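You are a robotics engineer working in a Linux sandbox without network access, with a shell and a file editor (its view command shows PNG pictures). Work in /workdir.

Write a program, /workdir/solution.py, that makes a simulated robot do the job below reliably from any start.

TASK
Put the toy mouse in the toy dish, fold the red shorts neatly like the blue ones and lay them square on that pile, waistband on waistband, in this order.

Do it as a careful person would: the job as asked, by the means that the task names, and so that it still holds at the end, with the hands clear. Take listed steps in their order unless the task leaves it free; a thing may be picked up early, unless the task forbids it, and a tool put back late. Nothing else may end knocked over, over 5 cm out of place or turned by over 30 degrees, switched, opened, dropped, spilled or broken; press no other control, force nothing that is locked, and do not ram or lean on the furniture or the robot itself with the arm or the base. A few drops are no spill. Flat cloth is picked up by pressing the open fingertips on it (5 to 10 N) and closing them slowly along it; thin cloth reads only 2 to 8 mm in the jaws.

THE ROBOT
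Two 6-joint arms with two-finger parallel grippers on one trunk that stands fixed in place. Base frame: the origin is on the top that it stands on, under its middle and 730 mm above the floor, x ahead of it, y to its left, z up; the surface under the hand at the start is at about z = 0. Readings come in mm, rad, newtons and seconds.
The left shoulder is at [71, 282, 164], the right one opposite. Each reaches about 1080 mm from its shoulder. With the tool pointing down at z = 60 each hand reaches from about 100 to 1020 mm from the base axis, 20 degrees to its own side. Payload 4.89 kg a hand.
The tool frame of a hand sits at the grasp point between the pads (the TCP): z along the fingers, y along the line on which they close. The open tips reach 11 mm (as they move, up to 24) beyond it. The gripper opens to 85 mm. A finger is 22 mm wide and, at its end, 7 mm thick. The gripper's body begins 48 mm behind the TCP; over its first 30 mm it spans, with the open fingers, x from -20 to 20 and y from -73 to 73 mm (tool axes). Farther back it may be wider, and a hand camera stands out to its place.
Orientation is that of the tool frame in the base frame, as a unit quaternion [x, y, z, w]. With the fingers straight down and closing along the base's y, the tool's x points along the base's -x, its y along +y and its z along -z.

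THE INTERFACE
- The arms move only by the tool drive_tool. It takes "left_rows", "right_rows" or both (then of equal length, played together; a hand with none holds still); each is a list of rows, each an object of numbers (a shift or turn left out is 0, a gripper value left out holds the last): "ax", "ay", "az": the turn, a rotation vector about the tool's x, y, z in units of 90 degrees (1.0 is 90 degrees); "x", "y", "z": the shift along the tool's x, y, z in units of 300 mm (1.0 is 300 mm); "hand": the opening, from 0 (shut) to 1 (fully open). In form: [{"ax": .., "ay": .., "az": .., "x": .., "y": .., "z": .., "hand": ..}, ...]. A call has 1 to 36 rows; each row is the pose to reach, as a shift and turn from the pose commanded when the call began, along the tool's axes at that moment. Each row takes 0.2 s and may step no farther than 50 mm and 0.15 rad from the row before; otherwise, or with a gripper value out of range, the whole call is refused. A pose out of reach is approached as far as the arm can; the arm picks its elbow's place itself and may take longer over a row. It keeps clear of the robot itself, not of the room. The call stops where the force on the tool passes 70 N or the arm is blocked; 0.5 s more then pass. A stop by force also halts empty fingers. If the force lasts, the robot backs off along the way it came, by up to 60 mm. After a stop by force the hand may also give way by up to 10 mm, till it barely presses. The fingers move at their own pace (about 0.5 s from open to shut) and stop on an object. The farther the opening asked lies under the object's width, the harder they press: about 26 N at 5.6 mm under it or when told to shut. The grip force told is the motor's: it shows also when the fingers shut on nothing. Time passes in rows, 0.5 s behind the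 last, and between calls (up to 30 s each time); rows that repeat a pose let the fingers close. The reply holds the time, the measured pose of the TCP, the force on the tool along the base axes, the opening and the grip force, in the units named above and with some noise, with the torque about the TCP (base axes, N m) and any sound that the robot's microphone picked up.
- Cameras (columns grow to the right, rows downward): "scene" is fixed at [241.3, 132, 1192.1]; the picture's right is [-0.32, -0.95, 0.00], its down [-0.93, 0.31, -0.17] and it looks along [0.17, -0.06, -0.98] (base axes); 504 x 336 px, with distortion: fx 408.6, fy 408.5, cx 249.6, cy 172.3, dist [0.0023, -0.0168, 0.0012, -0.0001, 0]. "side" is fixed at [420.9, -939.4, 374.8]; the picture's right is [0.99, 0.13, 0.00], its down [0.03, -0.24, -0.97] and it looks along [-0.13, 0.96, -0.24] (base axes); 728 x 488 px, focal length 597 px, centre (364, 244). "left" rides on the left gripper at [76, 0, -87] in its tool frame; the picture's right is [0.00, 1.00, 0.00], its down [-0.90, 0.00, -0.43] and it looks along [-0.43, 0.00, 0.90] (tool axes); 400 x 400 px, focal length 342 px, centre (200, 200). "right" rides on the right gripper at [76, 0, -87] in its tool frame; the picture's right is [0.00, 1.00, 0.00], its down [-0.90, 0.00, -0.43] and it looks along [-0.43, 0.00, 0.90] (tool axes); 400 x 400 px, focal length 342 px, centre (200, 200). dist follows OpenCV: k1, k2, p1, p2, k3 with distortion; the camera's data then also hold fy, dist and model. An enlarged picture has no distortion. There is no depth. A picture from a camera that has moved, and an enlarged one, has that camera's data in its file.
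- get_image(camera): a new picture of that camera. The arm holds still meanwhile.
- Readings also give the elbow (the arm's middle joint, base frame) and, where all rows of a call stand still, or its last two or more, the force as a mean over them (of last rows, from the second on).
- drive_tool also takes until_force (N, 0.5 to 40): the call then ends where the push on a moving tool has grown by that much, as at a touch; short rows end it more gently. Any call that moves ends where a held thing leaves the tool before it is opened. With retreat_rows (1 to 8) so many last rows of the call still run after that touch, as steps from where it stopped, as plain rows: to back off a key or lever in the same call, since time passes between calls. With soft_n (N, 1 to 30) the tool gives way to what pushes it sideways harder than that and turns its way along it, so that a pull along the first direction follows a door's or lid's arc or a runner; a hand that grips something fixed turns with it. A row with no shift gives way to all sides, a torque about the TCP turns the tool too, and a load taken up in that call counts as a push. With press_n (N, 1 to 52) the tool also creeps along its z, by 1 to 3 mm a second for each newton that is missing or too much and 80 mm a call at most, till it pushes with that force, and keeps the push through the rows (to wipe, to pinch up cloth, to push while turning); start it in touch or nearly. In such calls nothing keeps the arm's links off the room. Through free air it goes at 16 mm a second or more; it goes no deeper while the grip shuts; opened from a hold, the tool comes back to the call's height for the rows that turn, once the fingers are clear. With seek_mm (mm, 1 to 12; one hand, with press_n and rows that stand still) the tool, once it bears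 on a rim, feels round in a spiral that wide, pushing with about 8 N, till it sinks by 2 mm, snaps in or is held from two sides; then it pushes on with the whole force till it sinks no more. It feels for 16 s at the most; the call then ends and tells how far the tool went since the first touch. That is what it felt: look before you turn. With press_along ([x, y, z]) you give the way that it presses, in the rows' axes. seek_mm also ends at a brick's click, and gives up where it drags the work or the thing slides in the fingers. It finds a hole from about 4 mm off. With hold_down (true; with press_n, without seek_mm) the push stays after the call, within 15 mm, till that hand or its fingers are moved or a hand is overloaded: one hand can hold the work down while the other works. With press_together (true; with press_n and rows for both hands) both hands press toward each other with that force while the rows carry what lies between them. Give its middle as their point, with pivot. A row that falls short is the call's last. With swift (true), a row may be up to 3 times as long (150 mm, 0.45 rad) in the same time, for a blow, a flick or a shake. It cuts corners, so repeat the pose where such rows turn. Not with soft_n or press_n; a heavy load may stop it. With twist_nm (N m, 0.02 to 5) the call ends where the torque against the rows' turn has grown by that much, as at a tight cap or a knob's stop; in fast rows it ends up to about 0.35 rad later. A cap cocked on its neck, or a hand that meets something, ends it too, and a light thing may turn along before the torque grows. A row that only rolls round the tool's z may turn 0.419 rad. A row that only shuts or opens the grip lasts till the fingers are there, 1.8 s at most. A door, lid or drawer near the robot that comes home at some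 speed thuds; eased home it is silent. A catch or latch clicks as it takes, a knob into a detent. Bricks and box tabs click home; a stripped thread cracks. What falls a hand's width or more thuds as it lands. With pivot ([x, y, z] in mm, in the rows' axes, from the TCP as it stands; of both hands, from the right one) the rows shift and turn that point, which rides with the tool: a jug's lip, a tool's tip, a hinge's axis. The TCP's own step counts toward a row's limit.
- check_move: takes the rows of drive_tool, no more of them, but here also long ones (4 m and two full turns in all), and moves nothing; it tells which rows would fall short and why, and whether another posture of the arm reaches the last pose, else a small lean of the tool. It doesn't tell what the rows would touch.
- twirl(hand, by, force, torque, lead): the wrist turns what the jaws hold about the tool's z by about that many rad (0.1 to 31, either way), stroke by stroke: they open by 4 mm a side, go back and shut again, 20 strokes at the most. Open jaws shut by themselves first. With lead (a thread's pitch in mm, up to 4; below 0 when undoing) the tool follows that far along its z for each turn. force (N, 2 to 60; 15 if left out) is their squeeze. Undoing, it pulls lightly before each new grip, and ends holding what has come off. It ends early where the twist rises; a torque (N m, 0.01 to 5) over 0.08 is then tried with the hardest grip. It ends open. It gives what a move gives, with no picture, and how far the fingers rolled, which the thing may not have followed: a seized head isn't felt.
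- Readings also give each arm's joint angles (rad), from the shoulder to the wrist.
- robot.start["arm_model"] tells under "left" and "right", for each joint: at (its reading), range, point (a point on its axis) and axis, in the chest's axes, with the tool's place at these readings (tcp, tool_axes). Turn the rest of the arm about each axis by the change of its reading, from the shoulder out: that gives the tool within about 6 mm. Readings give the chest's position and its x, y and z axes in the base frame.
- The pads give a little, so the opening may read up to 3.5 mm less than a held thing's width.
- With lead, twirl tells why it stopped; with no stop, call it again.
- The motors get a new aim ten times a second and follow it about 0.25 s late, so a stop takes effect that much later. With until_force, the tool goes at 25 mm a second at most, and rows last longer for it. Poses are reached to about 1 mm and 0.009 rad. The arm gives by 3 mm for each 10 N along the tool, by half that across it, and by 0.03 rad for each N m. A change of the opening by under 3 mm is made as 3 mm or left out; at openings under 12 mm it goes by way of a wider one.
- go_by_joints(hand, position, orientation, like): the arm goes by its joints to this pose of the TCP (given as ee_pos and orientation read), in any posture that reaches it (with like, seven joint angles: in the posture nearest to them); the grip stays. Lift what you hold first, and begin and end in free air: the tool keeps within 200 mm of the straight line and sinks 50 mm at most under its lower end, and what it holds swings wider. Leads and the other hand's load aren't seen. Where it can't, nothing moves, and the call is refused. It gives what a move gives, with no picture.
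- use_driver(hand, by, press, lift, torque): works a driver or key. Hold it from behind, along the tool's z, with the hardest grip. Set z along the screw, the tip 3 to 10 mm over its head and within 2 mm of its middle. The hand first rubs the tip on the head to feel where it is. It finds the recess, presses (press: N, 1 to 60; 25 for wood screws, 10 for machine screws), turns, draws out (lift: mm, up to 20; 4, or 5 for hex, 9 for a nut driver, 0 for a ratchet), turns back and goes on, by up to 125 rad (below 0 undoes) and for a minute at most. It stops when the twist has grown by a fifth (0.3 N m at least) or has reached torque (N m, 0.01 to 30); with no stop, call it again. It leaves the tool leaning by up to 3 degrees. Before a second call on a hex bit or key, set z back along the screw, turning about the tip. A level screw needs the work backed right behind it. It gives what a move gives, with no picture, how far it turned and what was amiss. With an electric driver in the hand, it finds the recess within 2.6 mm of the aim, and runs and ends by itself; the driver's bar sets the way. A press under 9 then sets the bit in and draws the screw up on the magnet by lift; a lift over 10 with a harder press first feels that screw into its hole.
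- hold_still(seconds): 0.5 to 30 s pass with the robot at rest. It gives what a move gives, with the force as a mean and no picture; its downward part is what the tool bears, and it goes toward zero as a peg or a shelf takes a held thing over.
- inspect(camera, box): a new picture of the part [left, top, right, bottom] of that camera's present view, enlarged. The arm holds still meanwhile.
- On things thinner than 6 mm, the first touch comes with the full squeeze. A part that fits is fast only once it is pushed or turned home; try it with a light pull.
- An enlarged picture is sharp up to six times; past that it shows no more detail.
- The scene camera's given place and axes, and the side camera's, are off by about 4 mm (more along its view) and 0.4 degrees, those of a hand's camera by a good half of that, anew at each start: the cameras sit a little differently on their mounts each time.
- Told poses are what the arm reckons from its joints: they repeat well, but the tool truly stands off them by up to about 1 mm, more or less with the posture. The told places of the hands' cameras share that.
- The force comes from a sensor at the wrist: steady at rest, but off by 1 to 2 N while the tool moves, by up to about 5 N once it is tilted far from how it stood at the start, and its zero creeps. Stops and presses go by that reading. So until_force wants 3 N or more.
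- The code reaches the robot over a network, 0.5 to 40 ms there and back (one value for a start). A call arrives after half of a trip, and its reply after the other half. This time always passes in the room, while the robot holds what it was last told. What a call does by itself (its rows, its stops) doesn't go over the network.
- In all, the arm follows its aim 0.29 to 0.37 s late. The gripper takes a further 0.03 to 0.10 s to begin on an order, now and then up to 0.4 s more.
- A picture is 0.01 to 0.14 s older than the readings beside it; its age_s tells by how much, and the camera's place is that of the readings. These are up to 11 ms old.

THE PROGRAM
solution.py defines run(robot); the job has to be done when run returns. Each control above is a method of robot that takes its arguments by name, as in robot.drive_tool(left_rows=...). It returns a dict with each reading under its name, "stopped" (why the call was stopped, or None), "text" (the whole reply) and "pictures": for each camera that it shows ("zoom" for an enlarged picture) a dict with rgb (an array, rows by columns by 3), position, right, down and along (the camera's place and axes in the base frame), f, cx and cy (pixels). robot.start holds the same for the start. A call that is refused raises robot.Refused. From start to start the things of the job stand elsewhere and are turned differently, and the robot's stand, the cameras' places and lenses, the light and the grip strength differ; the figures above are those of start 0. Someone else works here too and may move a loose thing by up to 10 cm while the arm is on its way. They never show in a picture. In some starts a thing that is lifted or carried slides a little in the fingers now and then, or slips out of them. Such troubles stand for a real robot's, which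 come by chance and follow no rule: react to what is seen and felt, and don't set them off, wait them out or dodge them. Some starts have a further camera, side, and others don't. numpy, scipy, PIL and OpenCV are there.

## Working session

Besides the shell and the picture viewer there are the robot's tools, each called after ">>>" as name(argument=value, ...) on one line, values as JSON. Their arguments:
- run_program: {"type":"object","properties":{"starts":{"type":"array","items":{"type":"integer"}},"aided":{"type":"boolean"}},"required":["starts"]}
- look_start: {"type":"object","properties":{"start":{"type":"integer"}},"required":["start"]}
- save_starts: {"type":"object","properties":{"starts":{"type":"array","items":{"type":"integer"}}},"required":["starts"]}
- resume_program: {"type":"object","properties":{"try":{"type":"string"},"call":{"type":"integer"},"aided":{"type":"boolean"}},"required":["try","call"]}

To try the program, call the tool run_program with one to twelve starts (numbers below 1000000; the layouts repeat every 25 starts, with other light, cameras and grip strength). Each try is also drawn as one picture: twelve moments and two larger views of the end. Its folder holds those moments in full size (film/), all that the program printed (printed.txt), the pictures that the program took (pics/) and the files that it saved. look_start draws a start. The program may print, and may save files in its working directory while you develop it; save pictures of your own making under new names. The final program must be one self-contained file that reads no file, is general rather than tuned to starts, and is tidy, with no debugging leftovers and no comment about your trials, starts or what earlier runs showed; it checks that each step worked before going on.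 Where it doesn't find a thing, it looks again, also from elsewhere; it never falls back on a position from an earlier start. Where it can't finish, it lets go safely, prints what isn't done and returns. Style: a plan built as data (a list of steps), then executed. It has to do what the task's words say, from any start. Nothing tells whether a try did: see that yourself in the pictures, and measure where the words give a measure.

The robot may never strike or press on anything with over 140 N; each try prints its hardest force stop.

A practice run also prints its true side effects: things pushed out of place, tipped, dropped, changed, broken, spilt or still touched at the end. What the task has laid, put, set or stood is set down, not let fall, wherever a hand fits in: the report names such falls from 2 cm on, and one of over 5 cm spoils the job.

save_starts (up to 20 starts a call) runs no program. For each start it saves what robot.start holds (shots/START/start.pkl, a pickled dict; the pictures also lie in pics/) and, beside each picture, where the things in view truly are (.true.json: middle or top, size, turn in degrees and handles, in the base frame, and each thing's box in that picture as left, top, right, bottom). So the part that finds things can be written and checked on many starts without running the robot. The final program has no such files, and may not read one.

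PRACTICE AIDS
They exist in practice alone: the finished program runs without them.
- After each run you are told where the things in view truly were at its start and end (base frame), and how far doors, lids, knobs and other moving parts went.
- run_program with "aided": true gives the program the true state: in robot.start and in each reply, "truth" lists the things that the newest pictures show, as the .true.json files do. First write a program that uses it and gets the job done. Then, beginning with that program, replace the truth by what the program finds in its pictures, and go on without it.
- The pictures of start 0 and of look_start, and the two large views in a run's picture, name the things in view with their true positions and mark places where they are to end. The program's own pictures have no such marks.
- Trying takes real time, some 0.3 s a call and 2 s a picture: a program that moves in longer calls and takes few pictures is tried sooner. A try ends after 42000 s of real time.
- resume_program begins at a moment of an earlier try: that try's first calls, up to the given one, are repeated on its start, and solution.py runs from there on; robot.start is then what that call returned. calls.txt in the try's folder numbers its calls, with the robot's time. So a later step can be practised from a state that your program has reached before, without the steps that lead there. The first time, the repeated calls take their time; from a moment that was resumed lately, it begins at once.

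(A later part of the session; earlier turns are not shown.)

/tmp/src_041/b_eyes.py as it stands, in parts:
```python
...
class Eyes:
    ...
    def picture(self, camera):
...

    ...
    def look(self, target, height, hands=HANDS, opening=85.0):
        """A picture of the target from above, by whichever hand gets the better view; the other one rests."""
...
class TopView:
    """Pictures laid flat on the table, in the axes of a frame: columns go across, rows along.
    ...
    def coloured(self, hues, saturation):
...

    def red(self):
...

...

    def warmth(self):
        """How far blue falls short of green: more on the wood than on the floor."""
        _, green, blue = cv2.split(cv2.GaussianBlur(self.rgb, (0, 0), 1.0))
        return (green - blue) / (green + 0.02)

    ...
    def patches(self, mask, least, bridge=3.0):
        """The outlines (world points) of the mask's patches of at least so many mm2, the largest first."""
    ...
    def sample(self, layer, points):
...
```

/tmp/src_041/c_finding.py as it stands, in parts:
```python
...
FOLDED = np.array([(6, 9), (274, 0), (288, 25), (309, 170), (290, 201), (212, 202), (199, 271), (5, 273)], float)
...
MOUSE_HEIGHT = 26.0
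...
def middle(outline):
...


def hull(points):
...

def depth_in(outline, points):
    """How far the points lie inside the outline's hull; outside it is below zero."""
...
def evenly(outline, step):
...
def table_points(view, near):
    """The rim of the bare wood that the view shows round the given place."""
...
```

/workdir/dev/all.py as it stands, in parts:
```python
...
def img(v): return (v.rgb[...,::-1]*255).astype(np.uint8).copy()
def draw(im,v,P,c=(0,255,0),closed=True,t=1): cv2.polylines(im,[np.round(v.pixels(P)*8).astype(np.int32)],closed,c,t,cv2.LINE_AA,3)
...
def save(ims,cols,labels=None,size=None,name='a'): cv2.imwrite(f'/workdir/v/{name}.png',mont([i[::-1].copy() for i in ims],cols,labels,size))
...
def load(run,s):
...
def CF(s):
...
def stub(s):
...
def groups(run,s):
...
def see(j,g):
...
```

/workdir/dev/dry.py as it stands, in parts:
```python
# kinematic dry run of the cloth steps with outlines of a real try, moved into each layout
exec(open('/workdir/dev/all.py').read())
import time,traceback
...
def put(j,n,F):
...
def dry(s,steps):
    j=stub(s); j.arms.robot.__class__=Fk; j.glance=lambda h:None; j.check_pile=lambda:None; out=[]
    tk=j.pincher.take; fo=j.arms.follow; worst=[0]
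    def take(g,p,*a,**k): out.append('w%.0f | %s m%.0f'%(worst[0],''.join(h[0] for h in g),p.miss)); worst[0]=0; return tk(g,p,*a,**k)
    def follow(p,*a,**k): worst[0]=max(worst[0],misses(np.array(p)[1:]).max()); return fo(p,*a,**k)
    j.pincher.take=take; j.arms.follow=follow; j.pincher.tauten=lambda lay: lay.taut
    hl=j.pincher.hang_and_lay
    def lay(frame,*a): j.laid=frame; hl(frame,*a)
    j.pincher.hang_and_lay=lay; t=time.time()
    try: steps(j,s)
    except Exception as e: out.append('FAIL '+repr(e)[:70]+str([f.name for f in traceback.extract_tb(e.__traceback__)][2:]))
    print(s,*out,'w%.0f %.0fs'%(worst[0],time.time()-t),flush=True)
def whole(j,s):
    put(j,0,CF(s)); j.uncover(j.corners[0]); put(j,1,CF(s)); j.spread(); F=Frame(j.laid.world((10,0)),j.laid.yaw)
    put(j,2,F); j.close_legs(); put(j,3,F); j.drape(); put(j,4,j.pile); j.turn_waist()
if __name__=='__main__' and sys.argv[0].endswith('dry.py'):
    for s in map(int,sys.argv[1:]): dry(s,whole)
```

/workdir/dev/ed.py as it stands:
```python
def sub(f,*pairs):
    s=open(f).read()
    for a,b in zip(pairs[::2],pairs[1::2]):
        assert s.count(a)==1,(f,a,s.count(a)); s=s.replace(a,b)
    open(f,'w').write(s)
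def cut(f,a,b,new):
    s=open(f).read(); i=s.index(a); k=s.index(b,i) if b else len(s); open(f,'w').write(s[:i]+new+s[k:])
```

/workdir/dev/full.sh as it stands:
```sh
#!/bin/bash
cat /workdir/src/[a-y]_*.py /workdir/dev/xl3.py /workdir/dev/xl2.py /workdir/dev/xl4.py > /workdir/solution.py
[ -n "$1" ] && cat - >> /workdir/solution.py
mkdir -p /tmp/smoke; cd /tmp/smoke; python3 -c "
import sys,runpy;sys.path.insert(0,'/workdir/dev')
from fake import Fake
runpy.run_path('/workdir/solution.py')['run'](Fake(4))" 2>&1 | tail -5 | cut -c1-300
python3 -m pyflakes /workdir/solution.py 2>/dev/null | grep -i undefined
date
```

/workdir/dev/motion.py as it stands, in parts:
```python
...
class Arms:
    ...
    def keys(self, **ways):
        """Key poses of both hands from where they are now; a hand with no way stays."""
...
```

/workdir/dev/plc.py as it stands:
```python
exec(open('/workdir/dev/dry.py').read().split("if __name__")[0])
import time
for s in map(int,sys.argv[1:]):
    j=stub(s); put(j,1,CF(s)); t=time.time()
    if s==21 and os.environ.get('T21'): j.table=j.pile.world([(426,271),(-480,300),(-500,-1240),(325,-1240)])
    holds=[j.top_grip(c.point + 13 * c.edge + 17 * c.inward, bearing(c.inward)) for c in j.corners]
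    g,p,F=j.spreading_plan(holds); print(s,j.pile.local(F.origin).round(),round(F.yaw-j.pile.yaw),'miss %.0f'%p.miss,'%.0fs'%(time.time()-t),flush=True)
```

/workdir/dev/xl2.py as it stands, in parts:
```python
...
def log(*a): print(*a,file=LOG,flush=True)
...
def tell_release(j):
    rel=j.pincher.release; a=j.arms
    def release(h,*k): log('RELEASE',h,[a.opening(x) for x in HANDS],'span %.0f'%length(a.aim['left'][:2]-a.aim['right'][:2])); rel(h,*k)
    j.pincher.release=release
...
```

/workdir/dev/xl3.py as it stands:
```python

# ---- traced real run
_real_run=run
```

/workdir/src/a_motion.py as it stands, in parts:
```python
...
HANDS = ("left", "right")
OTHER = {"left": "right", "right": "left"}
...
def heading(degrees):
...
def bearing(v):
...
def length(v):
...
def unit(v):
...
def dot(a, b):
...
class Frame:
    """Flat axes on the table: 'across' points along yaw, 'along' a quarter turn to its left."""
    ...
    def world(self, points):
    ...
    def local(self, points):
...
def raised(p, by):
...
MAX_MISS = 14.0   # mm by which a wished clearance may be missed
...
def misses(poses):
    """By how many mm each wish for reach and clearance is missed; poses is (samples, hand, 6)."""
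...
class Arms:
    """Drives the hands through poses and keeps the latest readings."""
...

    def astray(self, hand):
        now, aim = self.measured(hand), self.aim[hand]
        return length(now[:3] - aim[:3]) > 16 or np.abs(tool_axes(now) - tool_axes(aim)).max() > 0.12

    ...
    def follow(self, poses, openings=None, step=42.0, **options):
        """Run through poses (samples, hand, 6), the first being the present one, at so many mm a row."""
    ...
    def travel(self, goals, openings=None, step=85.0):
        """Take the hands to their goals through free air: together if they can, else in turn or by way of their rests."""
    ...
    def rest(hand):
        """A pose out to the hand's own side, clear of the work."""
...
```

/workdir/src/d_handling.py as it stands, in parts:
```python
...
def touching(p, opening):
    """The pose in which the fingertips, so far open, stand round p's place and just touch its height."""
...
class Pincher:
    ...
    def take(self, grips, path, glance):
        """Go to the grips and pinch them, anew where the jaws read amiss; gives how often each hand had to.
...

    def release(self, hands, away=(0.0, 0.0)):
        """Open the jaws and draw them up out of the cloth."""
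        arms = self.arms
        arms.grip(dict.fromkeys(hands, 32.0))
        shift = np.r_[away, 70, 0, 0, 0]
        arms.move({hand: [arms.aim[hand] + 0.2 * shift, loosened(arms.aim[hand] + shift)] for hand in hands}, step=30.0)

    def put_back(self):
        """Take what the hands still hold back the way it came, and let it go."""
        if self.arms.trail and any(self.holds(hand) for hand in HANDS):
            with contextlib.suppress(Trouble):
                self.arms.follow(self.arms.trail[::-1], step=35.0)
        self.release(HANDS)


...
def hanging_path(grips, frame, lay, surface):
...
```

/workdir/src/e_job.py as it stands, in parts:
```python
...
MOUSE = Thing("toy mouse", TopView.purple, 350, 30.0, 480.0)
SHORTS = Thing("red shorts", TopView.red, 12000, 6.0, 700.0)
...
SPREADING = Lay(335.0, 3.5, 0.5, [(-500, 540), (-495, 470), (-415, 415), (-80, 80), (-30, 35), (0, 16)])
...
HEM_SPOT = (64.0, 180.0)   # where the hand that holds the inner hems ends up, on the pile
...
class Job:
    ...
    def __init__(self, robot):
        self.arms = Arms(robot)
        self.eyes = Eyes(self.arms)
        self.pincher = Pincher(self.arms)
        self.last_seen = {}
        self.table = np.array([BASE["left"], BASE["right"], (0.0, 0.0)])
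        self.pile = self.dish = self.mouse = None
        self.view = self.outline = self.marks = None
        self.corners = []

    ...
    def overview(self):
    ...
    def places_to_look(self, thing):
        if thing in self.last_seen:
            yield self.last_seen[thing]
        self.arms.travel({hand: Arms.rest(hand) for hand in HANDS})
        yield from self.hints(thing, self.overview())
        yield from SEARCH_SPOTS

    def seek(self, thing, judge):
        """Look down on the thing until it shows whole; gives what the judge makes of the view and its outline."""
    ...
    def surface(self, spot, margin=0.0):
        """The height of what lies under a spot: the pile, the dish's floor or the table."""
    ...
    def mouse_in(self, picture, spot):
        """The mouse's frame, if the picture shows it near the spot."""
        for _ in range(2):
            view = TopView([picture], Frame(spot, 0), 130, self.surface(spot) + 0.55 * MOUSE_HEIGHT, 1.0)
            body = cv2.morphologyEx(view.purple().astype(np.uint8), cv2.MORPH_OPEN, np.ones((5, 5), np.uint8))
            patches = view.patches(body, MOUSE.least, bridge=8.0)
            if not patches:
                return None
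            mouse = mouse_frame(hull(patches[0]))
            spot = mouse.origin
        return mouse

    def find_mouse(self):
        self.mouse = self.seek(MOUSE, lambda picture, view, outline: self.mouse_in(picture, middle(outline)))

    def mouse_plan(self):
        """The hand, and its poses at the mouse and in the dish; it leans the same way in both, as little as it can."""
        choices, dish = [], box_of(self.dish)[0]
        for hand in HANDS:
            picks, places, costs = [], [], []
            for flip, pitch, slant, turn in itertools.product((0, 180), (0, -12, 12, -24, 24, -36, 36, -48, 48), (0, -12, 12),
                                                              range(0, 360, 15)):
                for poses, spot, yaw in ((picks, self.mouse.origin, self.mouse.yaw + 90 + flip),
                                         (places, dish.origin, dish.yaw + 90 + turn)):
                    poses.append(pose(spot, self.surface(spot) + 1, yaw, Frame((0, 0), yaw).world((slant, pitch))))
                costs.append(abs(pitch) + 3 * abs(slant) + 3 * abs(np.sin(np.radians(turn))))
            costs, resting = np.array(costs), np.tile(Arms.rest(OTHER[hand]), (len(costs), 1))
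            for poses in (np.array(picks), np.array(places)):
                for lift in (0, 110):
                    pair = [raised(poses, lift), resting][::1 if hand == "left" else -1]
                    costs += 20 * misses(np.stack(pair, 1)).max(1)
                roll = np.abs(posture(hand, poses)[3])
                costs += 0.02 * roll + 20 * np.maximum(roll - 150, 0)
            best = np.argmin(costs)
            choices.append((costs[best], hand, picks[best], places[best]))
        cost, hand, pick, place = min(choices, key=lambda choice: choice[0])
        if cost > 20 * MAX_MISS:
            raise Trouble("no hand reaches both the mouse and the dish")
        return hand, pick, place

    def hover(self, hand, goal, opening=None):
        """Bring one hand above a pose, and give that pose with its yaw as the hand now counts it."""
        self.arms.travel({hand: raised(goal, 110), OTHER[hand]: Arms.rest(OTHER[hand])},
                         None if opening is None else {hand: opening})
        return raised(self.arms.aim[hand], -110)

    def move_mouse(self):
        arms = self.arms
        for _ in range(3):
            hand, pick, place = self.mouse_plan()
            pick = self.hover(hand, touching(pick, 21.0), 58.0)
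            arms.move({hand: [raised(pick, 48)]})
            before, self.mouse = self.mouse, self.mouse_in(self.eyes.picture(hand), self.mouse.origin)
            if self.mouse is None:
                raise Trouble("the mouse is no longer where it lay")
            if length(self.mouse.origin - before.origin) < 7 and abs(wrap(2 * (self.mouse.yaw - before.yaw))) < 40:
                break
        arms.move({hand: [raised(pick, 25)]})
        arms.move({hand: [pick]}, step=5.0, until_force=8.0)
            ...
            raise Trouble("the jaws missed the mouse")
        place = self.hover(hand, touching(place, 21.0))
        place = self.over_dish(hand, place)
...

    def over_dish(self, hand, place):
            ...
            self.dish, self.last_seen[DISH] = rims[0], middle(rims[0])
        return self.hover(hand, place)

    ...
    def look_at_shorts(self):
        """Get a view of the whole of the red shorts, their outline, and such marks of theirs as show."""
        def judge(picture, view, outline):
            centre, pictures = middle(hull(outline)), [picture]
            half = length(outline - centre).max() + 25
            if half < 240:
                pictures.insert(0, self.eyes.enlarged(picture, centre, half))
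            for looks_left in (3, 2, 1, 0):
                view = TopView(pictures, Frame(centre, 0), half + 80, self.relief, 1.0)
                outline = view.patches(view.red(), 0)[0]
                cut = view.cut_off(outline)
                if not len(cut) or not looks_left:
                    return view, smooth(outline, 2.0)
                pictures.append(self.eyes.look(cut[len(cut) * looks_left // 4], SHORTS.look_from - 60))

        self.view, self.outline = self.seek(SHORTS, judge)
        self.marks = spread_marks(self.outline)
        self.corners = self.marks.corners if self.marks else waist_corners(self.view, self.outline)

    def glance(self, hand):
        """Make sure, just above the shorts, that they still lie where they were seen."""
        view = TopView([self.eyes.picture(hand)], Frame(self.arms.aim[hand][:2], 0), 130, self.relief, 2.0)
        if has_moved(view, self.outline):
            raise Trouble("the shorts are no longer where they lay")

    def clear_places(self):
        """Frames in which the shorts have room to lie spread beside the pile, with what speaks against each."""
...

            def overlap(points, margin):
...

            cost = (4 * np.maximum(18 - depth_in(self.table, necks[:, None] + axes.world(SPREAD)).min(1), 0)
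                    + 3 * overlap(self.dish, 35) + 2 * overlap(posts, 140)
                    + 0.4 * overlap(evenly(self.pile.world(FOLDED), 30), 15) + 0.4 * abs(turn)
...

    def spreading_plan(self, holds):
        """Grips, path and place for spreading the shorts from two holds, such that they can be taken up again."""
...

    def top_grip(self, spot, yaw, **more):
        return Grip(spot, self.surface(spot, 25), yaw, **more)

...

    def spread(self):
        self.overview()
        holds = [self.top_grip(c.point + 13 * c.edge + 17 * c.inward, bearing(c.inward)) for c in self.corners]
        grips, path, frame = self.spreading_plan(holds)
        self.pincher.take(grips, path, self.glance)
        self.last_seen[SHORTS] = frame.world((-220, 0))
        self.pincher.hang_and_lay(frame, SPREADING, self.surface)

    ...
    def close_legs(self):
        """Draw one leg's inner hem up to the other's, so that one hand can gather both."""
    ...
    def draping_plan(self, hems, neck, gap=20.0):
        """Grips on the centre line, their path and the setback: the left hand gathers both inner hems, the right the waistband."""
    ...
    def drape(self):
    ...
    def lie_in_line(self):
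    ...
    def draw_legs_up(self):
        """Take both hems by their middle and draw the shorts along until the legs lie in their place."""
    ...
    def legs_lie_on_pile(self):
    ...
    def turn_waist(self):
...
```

```bash
cd /workdir; python3 - <<'E'
exec(open('/workdir/dev/ed.py').read())
sub('dev/dry.py',"put(j,2,F); j.close_legs(); put(j,3,F); j.drape(); put(j,4,j.pile); j.turn_waist()","""put(j,2,F); j.close_legs(); put(j,3,F); j.drape()
    sb=HEM_SPOT[1]-j.pile.local(j.laid.origin)[1]
    if sb>1: print('setback',sb,j.pile.local(F.origin),F.yaw-j.pile.yaw); put(j,4,Frame(j.pile.world((0,-sb)),j.pile.yaw)); print(j.lie_in_line(),j.legs_lie_on_pile()); j.draw_legs_up()
    put(j,4,j.pile); j.turn_waist()""",
"j.check_pile=lambda:None; out=[]","j.check_pile=lambda:None; j.overview=lambda:None; out=[]\n    if s==21: j.table=j.pile.world([(426,271),(-480,300),(-500,-1240),(325,-1240)])")
E
python3 dev/dry.py 21 7 4 23 2
```

```text
21 w0 | l m0 w0 | lr m27 FAIL Trouble('the arms cannot make that move with the shorts')['spread', 'take', 'take'] w0 14s
7 w0 | l m0 w0 | lr m2 w2 | l m0 w0 | lr m1 w1 | lr m1 w2 4s
4 w0 | l m0 w0 | lr m0 w0 | l m0 w0 | lr m0 w4 | lr m2 w4 4s
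23 w0 | l m0 w0 | lr m1 w1 | r m0 w0 | lr m1 w1 | lr m1 w4 3s
2 w0 | l m0 w0 | lr m2 w3 | l m0 w0 | lr m0 w0 | lr m2 w2 3s
```

```bash
cd /workdir; cat > dev/s21b.py <<'E'
exec(open('/workdir/dev/dry.py').read().split("if __name__")[0])
j=stub(21); P=j.pile
j.table=P.world([(426,271),(-480,300),(-500,-1240),(325,-1240)])
put(j,1,CF(21))
holds=[j.top_grip(c.point + 13 * c.edge + 17 * c.inward, bearing(c.inward)) for c in j.corners]
for cost,frame in j.clear_places()[:14]:
    hands = HANDS if frame.local(holds[0].spot)[1] > frame.local(holds[1].spot)[1] else HANDS[::-1]
    path=hanging_path(dict(zip(hands,holds)),frame,SPREADING,j.surface); later=j.draping_plan(frame.world((-440, 0)), frame.world((10, 0)))[1]
    m=misses(path.poses); k=np.unravel_index(np.argmax(m),m.shape)
    m2=misses(later.poses); k2=np.unravel_index(np.argmax(m2),m2.shape)
    print('%.0f'%cost,P.local(frame.origin),round(frame.yaw-P.yaw),'miss %.0f'%path.miss,k,np.searchsorted(path.marks,k[0]),'later %.0f'%later.miss,k2,np.searchsorted(later.marks,k2[0]))
    if cost==j.clear_places()[0][0]:
        for q,mm in zip(path.keys,misses(path.keys)): print(P.local(q[0,:2]),q[0,2:],P.local(q[1,:2]),q[1,2:],mm.round()[mm>1],np.flatnonzero(mm>1))
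E
python3 dev/s21b.py | sed 's/np.int64//g'
```

```text
224 [  140. -1060.] -30 miss 27 ((2), (12)) 1 later 3 ((24), (6)) 10
[ -22.9 -161.3] [110.  151.  -13.4   3.1] [ -41.2 -295.6] [110.  149.6 -26.7  24.4] [] []
[ -22.9 -161.3] [  0.  151.   -4.7  -1.8] [ -41.2 -295.6] [  0.  149.6 -18.1  15.8] [10. 27.  2.] [ 6 12 14]
[ -22.9 -161.3] [ 25.  151.   -9.5   0.6] [ -41.2 -295.6] [ 25.  149.6 -23.6  20.7] [1.] [12]
[ -19.9 -139.3] [108.  175.3  -5.9   3.4] [ -44.2 -317.6] [108.  175.3 -23.5  19.7] [] []
[ -42.6 -198. ] [459.  173.   -1.3   8.7] [ -73.7 -375.2] [459.  173.   -2.3  31.4] [1.] [6]
[ -76.6 -286.2] [540.  169.7  -5.   13.4] [-118.  -461.4] [540.  169.7  -0.1  26.9] [] []
[ -58.8 -210.8] [540.  169.7  -3.1  16.3] [-135.8 -536.8] [540.  169.7  -2.3  16.7] [] []
[ -62.8 -324.8] [553.8 165.5  -3.1   8.6] [-163.4 -644.4] [553.8 165.5  -0.6   6.7] [] []
[ -86.6 -438.7] [559.5 161.4  -3.9   2.3] [-210.2 -750.1] [559.5 161.4  -5.3   2.4] [] []
[-138.  -551.9] [553.8 157.2  -1.9   0.8] [-284.  -853.5] [553.8 157.2 -11.7  10.5] [2.] [9]
[-209.3 -664.9] [540.  153.   -0.1   0.1] [-376.8 -955.1] [540.  153.   -1.5   2. ] [] []
[-204.9 -667.4] [470. 153.  -0.   0.] [-372.4 -957.6] [470.  153.   -0.3   0.1] [] []
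[-135.7 -707.4] [415. 153.  -0.   0.] [-303.2 -997.6] [415.  153.   -0.9  -2.4] [] []
[ 154.5 -874.9] [ 80. 153.  -0.   0.] [  -13.  -1165.1] [ 80.  153.   -0.1  -0.1] [] []
[ 197.8 -899.9] [ 35. 153.  -0.   0.] [   30.3 -1190.1] [ 35. 153.  -0.  -0.] [] []
[ 223.8 -914.9] [ 16. 153.  -0.   0.] [   56.2 -1205.1] [ 16. 153.  -0.  -0.] [] []
232 [  140. -1020.] -20 miss 27 ((2), (12)) 1 later 2 ((24), (6)) 10
257 [ 280. -960.] 0 miss 27 ((2), (12)) 1 later 2 ((24), (6)) 10
262 [  120. -1080.] -40 miss 28 ((2), (12)) 1 later 2 ((23), (6)) 10
263 [  200. -1060.] -30 miss 27 ((2), (12)) 1 later 2 ((23), (6)) 10
268 [  180. -1020.] -20 miss 27 ((2), (12)) 1 later 1 ((24), (6)) 10
284 [ 120. -980.] -10 miss 27 ((2), (12)) 1 later 2 ((24), (6)) 10
288 [ 240. -980.] 0 miss 27 ((2), (12)) 1 later 2 ((25), (6)) 10
298 [  220. -1020.] -20 miss 27 ((2), (12)) 1 later 2 ((23), (6)) 10
309 [  200. -1020.] -30 miss 27 ((2), (12)) 1 later 1 ((22), (6)) 10
312 [  240. -1020.] -20 miss 27 ((2), (12)) 1 later 2 ((23), (6)) 10
315 [ 160. -980.] -10 miss 28 ((2), (12)) 1 later 2 ((24), (6)) 10
316 [  240. -1000.] 0 miss 27 ((2), (12)) 1 later 2 ((25), (6)) 10
320 [  180. -1080.] -40 miss 27 ((2), (12)) 1 later 3 ((22), (6)) 10
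```

```bash
cd /workdir; cat > dev/s21c.py <<'E'
exec(open('/workdir/dev/dry.py').read().split("if __name__")[0])
j=stub(21); P=j.pile
j.table=P.world([(426,271),(-480,300),(-500,-1240),(325,-1240)])
put(j,1,CF(21))
print([(P.local(c.point),bearing(c.edge)-P.yaw,bearing(c.inward)-P.yaw) for c in j.corners])
frame=j.clear_places()[0][1]
for dl in (0,-30,30):
  for dr in (0,-20,-40,20,40,60,90):
    holds=[j.top_grip(c.point + 13 * c.edge + 17 * c.inward, bearing(c.inward)+d) for c,d in zip(j.corners,(dl,dr))]
    path=hanging_path(dict(zip(HANDS,holds)),frame,SPREADING,j.surface)
    print(dl,dr,'miss %.0f'%path.miss,path.keys[1,:,3:].ravel())
E
python3 dev/s21c.py | sed 's/np.float64//g'
```

```text
[(array([ -30.5, -141.3]), (-121.96075187300494), (-31.96075187300493)), (array([ -62.5, -297.1]), (56.566248151057806), (-33.433751848942194))]
0 0 miss 27 [151.   -4.7  -1.8 149.6 -18.1  15.8]
0 -20 miss 24 [151.   -6.8  -7.  129.6 -19.3  14.9]
0 -40 miss 18 [151.   -5.8  -7.8 109.6 -21.4  15.1]
0 20 miss 25 [151.    2.   -1.4 169.6 -13.4  30.6]
0 40 miss 13 [151.    1.7  -0.3 189.6 -14.7  35.7]
0 60 miss 8 [151.   -0.5  -0.4 209.6 -20.2  27.5]
0 90 miss 6 [151.   -0.7   0.2 239.6 -24.2  19. ]
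-30 0 miss 27 [121.   -7.8  -0.2 149.6 -17.7  15.5]
-30 -20 miss 24 [121.   -8.9  -0.2 129.6 -18.5  14.1]
-30 -40 miss 19 [121.   -8.5  -1.6 109.6 -20.3  14.5]
-30 20 miss 23 [121.    4.7   1.5 169.6 -13.4  31.1]
-30 40 miss 14 [121.    3.8   1.6 189.6 -14.7  34.5]
-30 60 miss 8 [121.   -0.7  -0.3 209.6 -20.3  27.4]
-30 90 miss 5 [121.   -3.8  -3.2 239.6 -24.3  19.3]
30 0 miss 25 [  1.   -4.    5.5 149.6 -18.2  15.6]
30 -20 miss 22 [  1.   -3.3   5.4 129.6 -19.   14.3]
30 -40 miss 18 [  1.   -3.    6.6 109.6 -20.2  14.6]
30 20 miss 25 [  1.    0.9  -3.8 169.6 -14.3  28.3]
30 40 miss 14 [  1.    1.   -4.2 189.6 -14.8  35.1]
30 60 miss 7 [181.   -0.5   0.4 209.6 -20.5  27.6]
30 90 miss 6 [  1.   -0.7   2.3 239.6 -24.1  19. ]
```

```bash
cd /workdir; python3 - <<'E'
exec(open('/workdir/dev/ed.py').read())
sub('src/e_job.py','''        self.overview()
        holds = [self.top_grip(c.point + 13 * c.edge + 17 * c.inward, bearing(c.inward)) for c in self.corners]
        grips, path, frame = self.spreading_plan(holds)
''','''        """Pinch the waist corners across the band, or on the slant if the arms need that, hang the shorts and lay them out."""
        self.overview()
        for skew in (0.0, 1.7):
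            grips, path, frame = self.spreading_plan(
                [self.top_grip(c.point + 13 * c.edge + 17 * c.inward, bearing(c.inward + skew * c.edge)) for c in self.corners])
            if path.miss <= MAX_MISS - 3:
                break
''')
E
python3 dev/dry.py 21
```

```text
setback 129.99999999999994 [  148.7 -1065. ] -30.0
True False
21 w0 | l m0 w0 | lr m8 w9 | l m0 w0 | lr m3 w2 | l m0 w10 | l m0 w0 18s
```

```bash
cd /workdir; sed -i "s/^STEPS=.*/STEPS=('uncover','open_up','spread_by','spread','close_legs','drape','draw_legs_up','turn_waist','square_up','let_go')/" dev/all.py; dev/full.sh
```

```text
Stopped: the toy dish was not found.
Not done: put the toy mouse in the toy dish.
Not done: fold the red shorts onto the pile.

real 3 s
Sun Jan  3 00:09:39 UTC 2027
```

>>> run_program(starts=[21], aided=true)

```text
start 21: the program ran to its end; ended at 130 s after 64 calls; force stops 0; side effects: none; picture: runs/044_start21/film.png
truly, at the start (base frame, mm): toy mouse middle [503.0, 955.0, 45.0], turned 127.0 degrees; toy dish top [512.0, 166.0, 4.0], turned 119.0 degrees; red shorts middle [368.0, 549.0, 34.0], its own corners (two of the hem, then the upper outer ends) [[414.0, 542.0, 1.0], [395.0, 670.0, 1.0], [292.0, 661.0, 5.0], [276.0, 512.0, 2.0]], the middle of its top edge [342.0, 623.0, 1.0], 18% lying open; folded blue shorts middle [462.0, 954.0, 24.0], turned 3.0 degrees; folded blue shorts middle [475.0, 936.0, 8.0], turned 0.0 degrees; toy dish middle [512.0, 166.0, 15.0], turned 119.0 degrees
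truly, at the end (base frame, mm): toy mouse middle [508.0, 166.0, 17.0], turned -61.0 degrees; toy dish top [512.0, 166.0, 4.0], turned 119.0 degrees; red shorts middle [400.0, 547.0, 31.0], its own corners (two of the hem, then the upper outer ends) [[414.0, 542.0, 1.0], [519.0, 601.0, 2.0], [291.0, 663.0, 5.0], [277.0, 512.0, 2.0]], the middle of its top edge [345.0, 624.0, 2.0], 22% lying open; label feeder middle [384.0, -510.0, 40.0], turned 90.0 degrees; treat box middle [552.0, -555.0, 18.0], turned 93.0 degrees; toy fish middle [553.0, -465.0, 13.0], turned 175.0 degrees; catnip tin middle [655.0, -555.0, 20.0], turned 90.0 degrees
Could not spread the shorts by their waistband: the arms cannot make that move with the shorts.
Could not spread the shorts by their waistband: the arms cannot make that move with the shorts.
Stopped: it did not work to spread the shorts by their waistband.
Not done: fold the red shorts onto the pile.
move_m open_u (l2.9) spread spread
L21 r -68..263 w -375..-135 t129
real 212 s
```

```bash
cd /workdir; python3 - <<'E'
exec(open('/workdir/dev/all.py').read())
d=load(44,21); P=Frame(*d['pile']); ims=[]
for p in d['pics']:
    if 'overview' in p['by']:
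        v=TopView([p],Frame(P.world((100,-700)),P.yaw-90),1050,10.0,3.0); im=img(v); im[~v.seen]//=3
        draw(im,v,d['table']); 
        patch=v.patches(v.red(), SHORTS.least)
        if patch: draw(im,v,table_points(v,middle(patch[0])),(0,255,255))
        ims.append(im[150:-150])
save(ims[:2],2)
j,G=groups(44,21); see(j,G[1][1]); print([(P.local(c.point),bearing(c.edge)-P.yaw,bearing(c.inward)-P.yaw) for c in j.corners])
E
```

```text
[(array([ -32.2, -143.8]), np.float64(-120.52254043616732), np.float64(-30.522540436167322)), (array([ -62.3, -299.7]), np.float64(56.60272557987433), np.float64(-33.39727442012566))]
```

View /workdir/v/a.png

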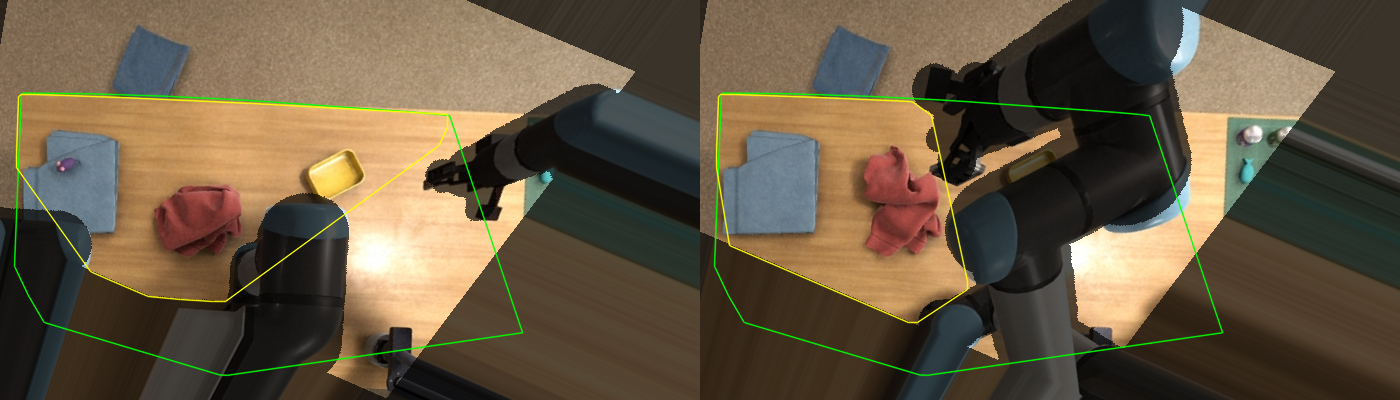

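```bash
cd /workdir; python3 - <<'E'
exec(open('/workdir/dev/ed.py').read())
f='src/e_job.py'
cut(f,'    def spreading_plan(self, holds):','    def top_grip','''    def look_for_room(self):
        """Look over the table beyond the dish, and note what else stands there."""
        spot = middle(self.dish) + 320 * unit(middle(self.dish) - self.pile.world(middle(FOLDED)))
        view = TopView([self.eyes.look(spot, SHORTS.look_from)], Frame(spot, 0), 420, 0.0, 3.0)
        self.table = hull(np.vstack([self.table, table_points(view, spot)]))
        for patch in view.patches(view.foreign(), 1500):
            points = evenly(patch, 25.0)
            self.clutter = np.vstack([self.clutter, points[depth_in(self.table, points) > 0]])

    def spreading_plan(self):
        """Grips, path and place for spreading the shorts such that they can be taken up again, and the worst miss in that.

        The waist corners are pinched across the band, or on the slant where the arms need it."""
        plans = []
        for (cost, frame), (skew, penalty) in itertools.product(self.clear_places()[:14], ((0.0, 0), (1.7, 40))):
            if plans and cost + penalty + 10 > min(plan[0] for plan in plans):
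                continue
            corners = sorted(self.corners, key=lambda corner: -frame.local(corner.point)[1])
            grips = {hand: self.top_grip(c.point + 13 * c.edge + 17 * c.inward, bearing(c.inward + skew * c.edge))
                     for hand, c in zip(HANDS, corners)}
            path = hanging_path(grips, frame, SPREADING, self.surface)
            missed = np.array([path.miss, self.draping_plan(frame.world((-440, 0)), frame.world((10, 0)))[1].miss])
            plans.append((cost + penalty + 10 * np.maximum(missed - 6, 0).sum(), grips, path, frame, missed.max()))
        return min(plans, key=lambda plan: plan[0])[1:]

''')
cut(f,'    def spread(self):','        self.pincher.take(grips, path, self.glance)\n        self.last_seen[SHORTS] = frame.world((-220','''    def spread(self):
        grips, path, frame, miss = self.spreading_plan()
        if miss > MAX_MISS - 3:
            self.look_for_room()
            grips, path, frame, miss = self.spreading_plan()
''')
sub(f,'3 * overlap(self.dish, 35)','3 * overlap(np.vstack([self.dish, self.clutter]), 35)',
'''        self.pile = self.dish = self.mouse = None
''','''        self.clutter = np.empty((0, 2))
        self.pile = self.dish = self.mouse = None
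''')
sub('src/b_eyes.py','''    def warmth(self):''','''    def foreign(self):
        """What is neither wood, glare, the shorts nor the dish."""
        return self.seen & (self.value < 0.85) & ~self.coloured((-22, 70), 0.12)

    def warmth(self):''')
sub('dev/plc.py','''    holds=[j.top_grip(c.point + 13 * c.edge + 17 * c.inward, bearing(c.inward)) for c in j.corners]
    g,p,F=j.spreading_plan(holds)''','''    g,p,F,_=j.spreading_plan()''')
E
T21=1 python3 dev/plc.py 21 4 7; grep -n "open_up\|STEP\|look_at_shorts" runs/044_start21/log.txt | cut -c1-90 | head -30
```

```text
21 [  140. -1060.] -30 miss 8 9s
4 [ 380. -240.] 0 miss 0 1s
7 [ 300. -160.] 0 miss 2 1s
12:STEP move_mouse
46:STEP open_up
64:STEP spread
76:STEP spread
```

```bash
cd /workdir; dev/full.sh | tail -1
```

```text
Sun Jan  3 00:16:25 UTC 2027
```

>>> run_program(starts=[21], aided=true)

```text
start 21: the program ran to its end; ended at 37 s after 24 calls; force stops 0; side effects: none; picture: runs/045_start21/film.png
truly, at the start (base frame, mm): toy mouse middle [503.0, 955.0, 45.0], turned 127.0 degrees; toy dish top [512.0, 166.0, 4.0], turned 119.0 degrees; red shorts middle [368.0, 549.0, 34.0], its own corners (two of the hem, then the upper outer ends) [[414.0, 542.0, 1.0], [395.0, 670.0, 1.0], [292.0, 661.0, 5.0], [276.0, 512.0, 2.0]], the middle of its top edge [342.0, 623.0, 1.0], 18% lying open; folded blue shorts middle [462.0, 954.0, 24.0], turned 3.0 degrees; folded blue shorts middle [475.0, 936.0, 8.0], turned 0.0 degrees; toy dish middle [512.0, 166.0, 15.0], turned 119.0 degrees
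truly, at the end (base frame, mm): toy mouse middle [505.0, 951.0, 45.0], turned 124.0 degrees; toy dish top [512.0, 166.0, 4.0], turned 119.0 degrees; red shorts middle [368.0, 549.0, 34.0], its own corners (two of the hem, then the upper outer ends) [[414.0, 542.0, 1.0], [395.0, 670.0, 1.0], [292.0, 661.0, 5.0], [276.0, 512.0, 2.0]], the middle of its top edge [342.0, 623.0, 1.0], 18% lying open; label feeder middle [384.0, -510.0, 40.0], turned 90.0 degrees; treat box middle [552.0, -555.0, 18.0], turned 93.0 degrees; toy fish middle [553.0, -465.0, 13.0], turned 175.0 degrees; catnip tin middle [655.0, -555.0, 20.0], turned 90.0 degrees
Could not carry the mouse to the dish: a move ended short (stopped in row 5 (left hand): the held thing left the tool; the commanded pose is now the measured one).
Stopped: a move ended short (out of reach).
Not done: put the toy mouse in the toy dish.
Not done: fold the red shorts onto the pile.
move_m
real 36 s
```

```bash
cd /workdir; tail -16 runs/045_start21/log.txt | cut -c1-420; tail -8 runs/045_start21/calls.txt | cut -c1-300
```

```text
12 t16.6(13) move_mouse<act<carry_out  | l [509, 951, 81, -144, 0, 0] F[-0.7 -0.2  0.3] o58.3 | r [433, -635, 360, 45, 0, 0] F[-0.2  0.5 -0.2] o85.3
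13 t16.6(13) picture<wrapped<move_mouse  | l [509, 951, 81, -144, 0, 0] F[-0.7 -0.2  0.3] o58.3 | r [433, -635, 360, 45, 0, 0] F[-0.2  0.5 -0.2] o85.3
red: own [[91, -269, 1], [77, -140, 1], [-26, -145, 5], [-48, -293, 2]] neck [22, -185, 1] top 115.0 open 0.18
14 t19.5(16) travel<hover<move_mouse  | l [503, 956, 142, -144, 0, 0] F[-0.1  0.   0.4] o58.3 | r [433, -635, 360, 45, 0, 0] F[-0.1  0.6 -0.1] o85.3
15 t20.6(16) move_mouse<act<carry_out  | l [504, 957, 81, -144, 0, 0] F[-0.4 -0.1  0.8] o58.3 | r [433, -635, 360, 45, 0, 0] F[-0.2  0.7  0. ] o85.3
16 t20.6(17) picture<wrapped<move_mouse  | l [504, 957, 81, -144, 0, 0] F[-0.4 -0.1  0.8] o58.3 | r [433, -635, 360, 45, 0, 0] F[-0.2  0.7  0. ] o85.3
red: own [[91, -269, 1], [77, -140, 1], [-26, -145, 5], [-48, -293, 2]] neck [22, -185, 1] top 115.0 open 0.18
17 t21.5(17) move_mouse<act<carry_out  | l [503, 956, 58, -144, 0, 0] F[0.2 0.1 0.7] o58.3 | r [433, -635, 360, 45, 0, 0] F[-0.1  0.7  0.3] o85.3
18 t23.1(18) move_mouse<act<carry_out  | l [503, 957, 33, -144, 0, 0] F[-0.4  0.3  0.2] o58.3 | r [433, -635, 360, 45, 0, 0] F[-0.3  0.7  0. ] o85.3
19 t24.8(21) grip<move_mouse<act  | l [503, 956, 33, -144, 0, 0] F[-0.3 -0.3  0.7] o20.9 | r [433, -635, 360, 45, 0, 0] F[0.  0.6 0.2] o85.3
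20 t26.1(23) move_mouse<act<carry_out  | l [503, 956, 102, -144, 0, 0] F[-0.6  0.  -0.2] o20.9 | r [433, -635, 360, 45, 0, 0] F[0.1 0.8 0.1] o85.3
21 t27.6(24) travel<hover<move_mouse stopped in row 5 (left hand): the held thing left the tool;  | l [568, 858, 190, -167, 0, 0] F[-0.2  0.1  0.6] o15.1 | r [433, -636, 360, 45, 0, 0] F[0.4 0.9 1.4] o85.3
22 t31.2(28) put_back<carry_out  | l [506, 958, 45, -144, 1, 1] F[ 0.3 -1.7 26.8] o18.0 | r [433, -636, 359, 45, 0, 0] F[0.2 0.3 0.3] o85.3
RELEASE ('left', 'right') [18.0, 85.3] span 1593
23 t34.1(33) grip<release<release  | l [506, 959, 52, -144, 1, 0] F[ 0.6 -0.1  4.1] o32.8 | r [433, -636, 359, 45, 0, 0] F[-0.2  0.6  0.3] o32.4
24 t36.8(35) travel  | l [434, 635, 345, 135, -1, 0] F[ 0.2 -0.3  0.1] o32.0 | r [432, -635, 360, 45, 0, 0] F[-0.1  0.5  0.1] o32.4
17 21.5 s drive_tool
18 23.1 s drive_tool
19 24.8 s drive_tool
20 26.1 s drive_tool
21 27.6 s drive_tool
22 31.2 s drive_tool
23 34.1 s drive_tool
24 36.8 s drive_tool
```

```bash
cd /workdir; grep -l "left the tool\|missed the mouse\|no longer where" runs/*/printed.txt runs/*/log.txt 2>/dev/null | while read f; do echo "$f: $(grep -h "left the tool\|missed the mouse\|no longer where" $f | cut -c1-170 | head -3)"; done; echo; grep -c "STEP move_mouse" runs/0[2-4]*/log.txt | grep -v ":0" | awk -F: '{print $2}' | sort | uniq -c; cat runs/045_start21/film/*.txt 2>/dev/null | head; ls runs/045_start21/film
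```

```text
runs/024_start21/printed.txt: trouble the jaws missed the mouse
runs/026_start1/printed.txt: trouble the jaws missed the mouse
runs/027_start15/printed.txt: FAILED Trouble('a move ended short (stopped in row 12 (right hand): the held thing left the tool; the commanded pose is now the measured one)') ['spread_again', 'spread_b
runs/027_start5/printed.txt: trouble the jaws missed the mouse
FAILED Trouble('a move ended short (stopped in row 4 (left hand): the held thing left the tool; the commanded pose is now the measured one)') ['spread_again', 'spread_by'
runs/028_start0/printed.txt: trouble the jaws missed the mouse
runs/028_start8/printed.txt: trouble the jaws missed the mouse
runs/029_start0/printed.txt: trouble the jaws missed the mouse
runs/029_start1/printed.txt: trouble a move ended short (stopped in row 6 (left hand): the held thing left the tool; the commanded pose is now the measured one)
runs/031_start3/printed.txt: FAILED Trouble('a move ended short (stopped in row 5 (left hand): the held thing left the tool; the commanded pose is now the measured one)') ['turn_waist', 'carry', 'fol
runs/031_start9/printed.txt: trouble the jaws missed the mouse
runs/032_start1/printed.txt: trouble a move ended short (stopped in row 21 (left hand): the held thing left the tool; the commanded pose is now the measured one)
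runs/038_start4/printed.txt: Could not turn the waist over onto the legs: a move ended short (stopped in row 6 (left hand): the held thing left the tool; the commanded pose is now the measured one).
runs/045_start21/printed.txt: Could not carry the mouse to the dish: a move ended short (stopped in row 5 (left hand): the held thing left the tool; the commanded pose is now the measured one).
runs/026_start9/log.txt: 35 t52.8(109) pinch<take<spread stopped in row 2 (left hand): the held thing left the tool; the commanded pose is now the measured one | l [250, 86, 11, 142, -14, -21] F[
runs/027_start15/log.txt: 64 t99.8(633) carry<hang_and_lay<spread_by stopped in row 12 (right hand): the held thing left the tool | l [687, 144, 431, -130, 1, -1] F[ 0.1  0.3 -2.5] o2.4 | r [540, 
<run_path>.Trouble: a move ended short (stopped in row 12 (right hand): the held thing left the tool; the commanded pose is now the measured one)
runs/027_start5/log.txt: 70 t111.7(704) pinch<take<spread_by stopped in row 4 (left hand): the held thing left the tool;  | l [503, 363, 25, -55, 6, -8] F[ 0.6  0.  -0.2] o0.0 | r [624, 189, 24, 
<run_path>.Trouble: a move ended short (stopped in row 4 (left hand): the held thing left the tool; the commanded pose is now the measured one)
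runs/029_start1/log.txt: 17 t22.4(28) travel<hover<move_mouse stopped in row 6 (left hand): the held thing left the tool;  | l [707, 152, 189, 154, -3, -7] F[-0.1 -0.7  0. ] o14.7 | r [433, -635,
runs/030_start0/log.txt: 79 t123.9(891) tauten<hang_and_lay<drape stopped in row 6 (right hand): the held thing left the tool; | l [510, 325, 354, 17, 0, 0] F[-0.3 -0.3 -0.8] o2.3 | r [649, -120,
runs/031_start3/log.txt: 117 t184.7(1167) carry<turn_waist<body stopped in row 5 (left hand): the held thing left the tool;  | l [372, 350, 89, -17, 0, -6] F[-0.8 -0.5  0. ] o0.0 | r [487, 227, 8
<run_path>.Trouble: a move ended short (stopped in row 5 (left hand): the held thing left the tool; the commanded pose is now the measured one)
runs/032_start1/log.txt: 17 t24.9(32) travel<hover<move_mouse stopped in row 21 (left hand): the held thing left the tool; | l [468, -166, 188, -8, -11, -2] F[-0.3  0.7 -0.8] o15.7 | r [433, -635
runs/038_start4/log.txt: 126 t197.2(1790) carry<turn_waist<act stopped in row 6 (left hand): the held thing left the tool;  | l [223, 66, 112, 42, 5, 3] F[-0.4 -0.5 -0.2] o0.0 | r [388, 72, 111, 
runs/045_start21/log.txt: 21 t27.6(24) travel<hover<move_mouse stopped in row 5 (left hand): the held thing left the tool;  | l [568, 858, 190, -167, 0, 0] F[-0.2  0.1  0.6] o15.1 | r [433, -636, 

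     27 1
      1 2
00_0s.png
01_0s.png
02_0s.png
03_8s.png
04_16s.png
05_21s.png
06_21s.png
07_26s.png
08_31s.png
09_37s.png
10_37s.png
11_37s.png
```

View /workdir/runs/045_start21/film.png

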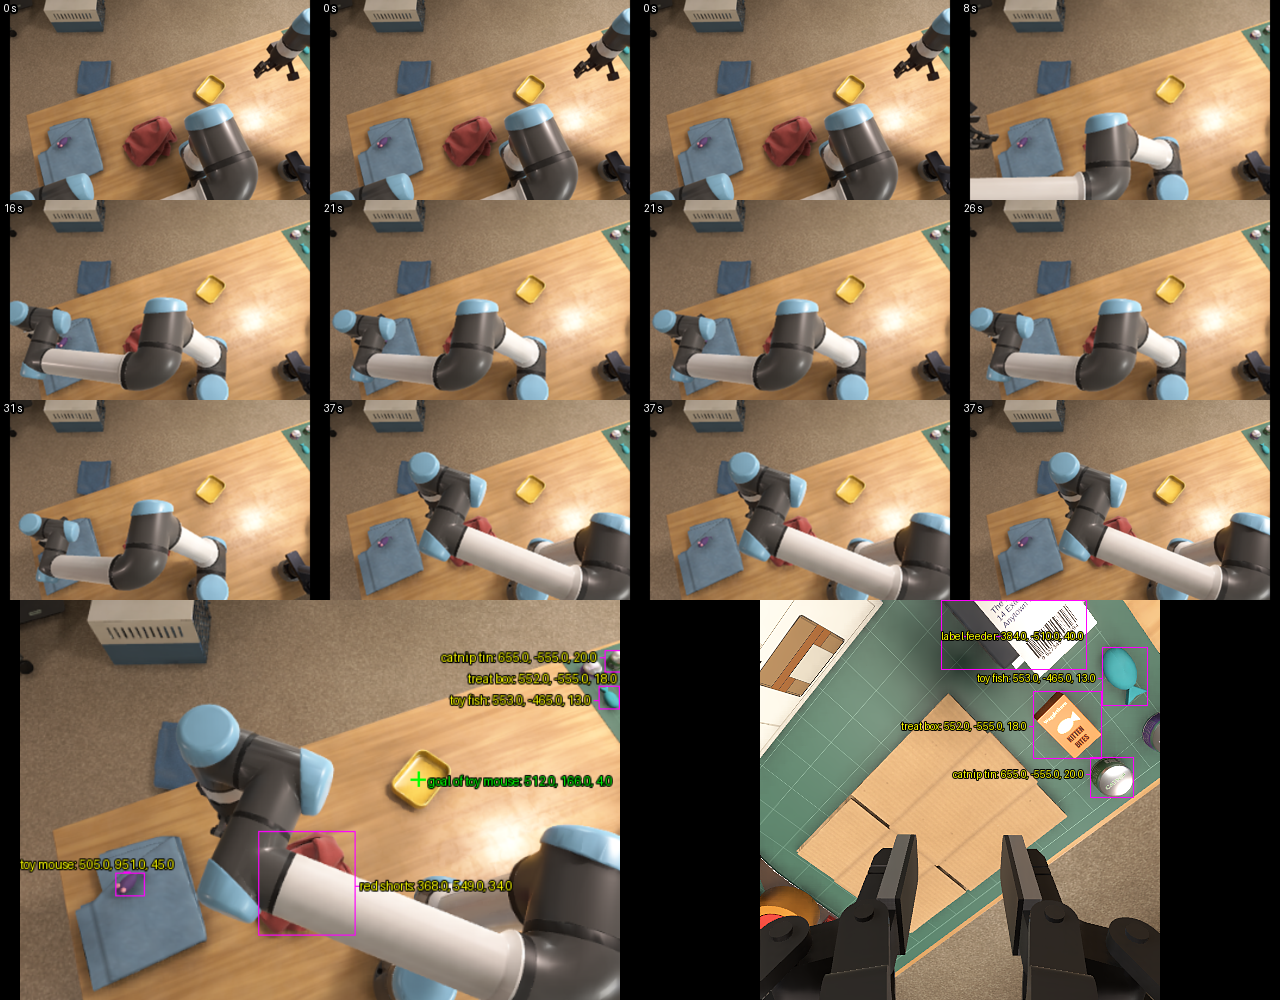

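```bash
cd /workdir; python3 - <<'E'
exec(open('/workdir/dev/ed.py').read())
sub('src/a_motion.py','''    def astray(self, hand):''','''    def squeezes(self, hand):
        return self.readings[hand + "_grasp_force"] > 6

    def astray(self, hand):''')
f='src/d_handling.py'
sub(f,'''    def release(self, hands, away=(0.0, 0.0)):''','''    def release(self, hands, away=(0.0, 0.0), opening=32.0):''','dict.fromkeys(hands, 32.0)','dict.fromkeys(hands, opening)',
'''        if self.arms.trail and any(self.holds(hand) for hand in HANDS):
            with contextlib.suppress(Trouble):
                self.arms.follow(self.arms.trail[::-1], step=35.0)
        self.release(HANDS)
''','''        if self.arms.trail and any(self.holds(hand) and self.arms.squeezes(hand) for hand in HANDS):
            with contextlib.suppress(Trouble):
                self.arms.follow(self.arms.trail[::-1], step=35.0)
        for _ in range(2):
            with contextlib.suppress(Trouble):
                return self.release(HANDS, opening=46.0)
''')
f='src/e_job.py'
sub(f,'''self.surface(spot) + 0.55 * MOUSE_HEIGHT, 1.0)''','''self.surface(spot) + self.perch + 0.55 * MOUSE_HEIGHT, 1.0)''',
'''        self.mouse = self.seek(MOUSE, lambda picture, view, outline: self.mouse_in(picture, middle(outline)))
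''','''        def judge(picture, view, outline):
            spot = middle(outline)
            ring = spot + 45 * heading(np.arange(0.0, 360.0, 10.0))
            self.perch = 0.0
            if view.sample(np.float32(view.red()), ring[None]).mean() > 0.6:
                spot = self.measure_perch(picture, spot)
            return self.mouse_in(picture, spot)

        self.mouse = self.seek(MOUSE, judge)

    def measure_perch(self, picture, spot):
        """Find from a second viewpoint how high the mouse lies on the shorts; gives its place."""
        rays = []
        for seen in (picture, self.eyes.look(spot + 150 * unit(picture["position"][:2] - middle(self.dish)), MOUSE.look_from)):
            mouse = self.mouse_in(seen, spot)
            if mouse is None:
                return spot
            point = np.r_[mouse.origin, self.surface(mouse.origin) + 0.55 * MOUSE_HEIGHT]
            rays.append((mouse.origin, (seen["position"] - point)[:2] / (seen["position"] - point)[2]))
        (first, first_slope), (second, second_slope) = rays
        self.perch = np.clip(dot(second - first, first_slope - second_slope) / length(first_slope - second_slope) ** 2, 0, 130)
        return first + self.perch * first_slope
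''',
'''            best = np.argmin(costs)
            choices.append((costs[best], hand, picks[best], places[best]))''','''            best = np.argmin(costs)
            choices.append((costs[best], hand, raised(picks[best], self.perch), places[best]))''',
'''    def hover(self, hand, goal, opening=None):
        """Bring one hand above a pose, and give that pose with its yaw as the hand now counts it."""
        self.arms.travel({hand: raised(goal, 110), OTHER[hand]: Arms.rest(OTHER[hand])},
                         None if opening is None else {hand: opening})
''','''    def hover(self, hand, goal, **options):
        """Bring one hand above a pose, and give that pose with its yaw as the hand now counts it."""
        self.arms.travel({hand: raised(goal, 110), OTHER[hand]: Arms.rest(OTHER[hand])}, **options)
''',
'touching(pick, 21.0), 58.0)','touching(pick, 21.0), openings={hand: 58.0})',
'place = self.hover(hand, touching(place, 21.0))','place = self.hover(hand, touching(place, 21.0), step=42.0)',
'        return self.hover(hand, place)','        return self.hover(hand, place, step=42.0)',
'''        self.clutter = np.empty((0, 2))
''','''        self.clutter = np.empty((0, 2))
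        self.perch = 0.0  # how high the mouse lies on the shorts, should it have fallen onto them
''')
sub('dev/xl2.py',"def release(h,*k): log(","def release(h,*k,**kk): log(","rel(h,*k)","rel(h,*k,**kk)") if 'def release(h,*k)' in open('dev/xl2.py').read() else None
for g in ('dev/xl3.py','dev/xl4.py'):
    if 'def release(h,*k):' in open(g).read(): sub(g,"def release(h,*k): log(","def release(h,*k,**kk): log(","rel(h,*k)","rel(h,*k,**kk)")
E
grep -n "def release" dev/xl*.py; dev/full.sh | tail -1
```

```text
dev/xl2.py:65:    def release(h,*k,**kk): log('RELEASE',h,[a.opening(x) for x in HANDS],'span %.0f'%length(a.aim['left'][:2]-a.aim['right'][:2])); rel(h,*k,**kk)
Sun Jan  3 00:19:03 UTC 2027
```

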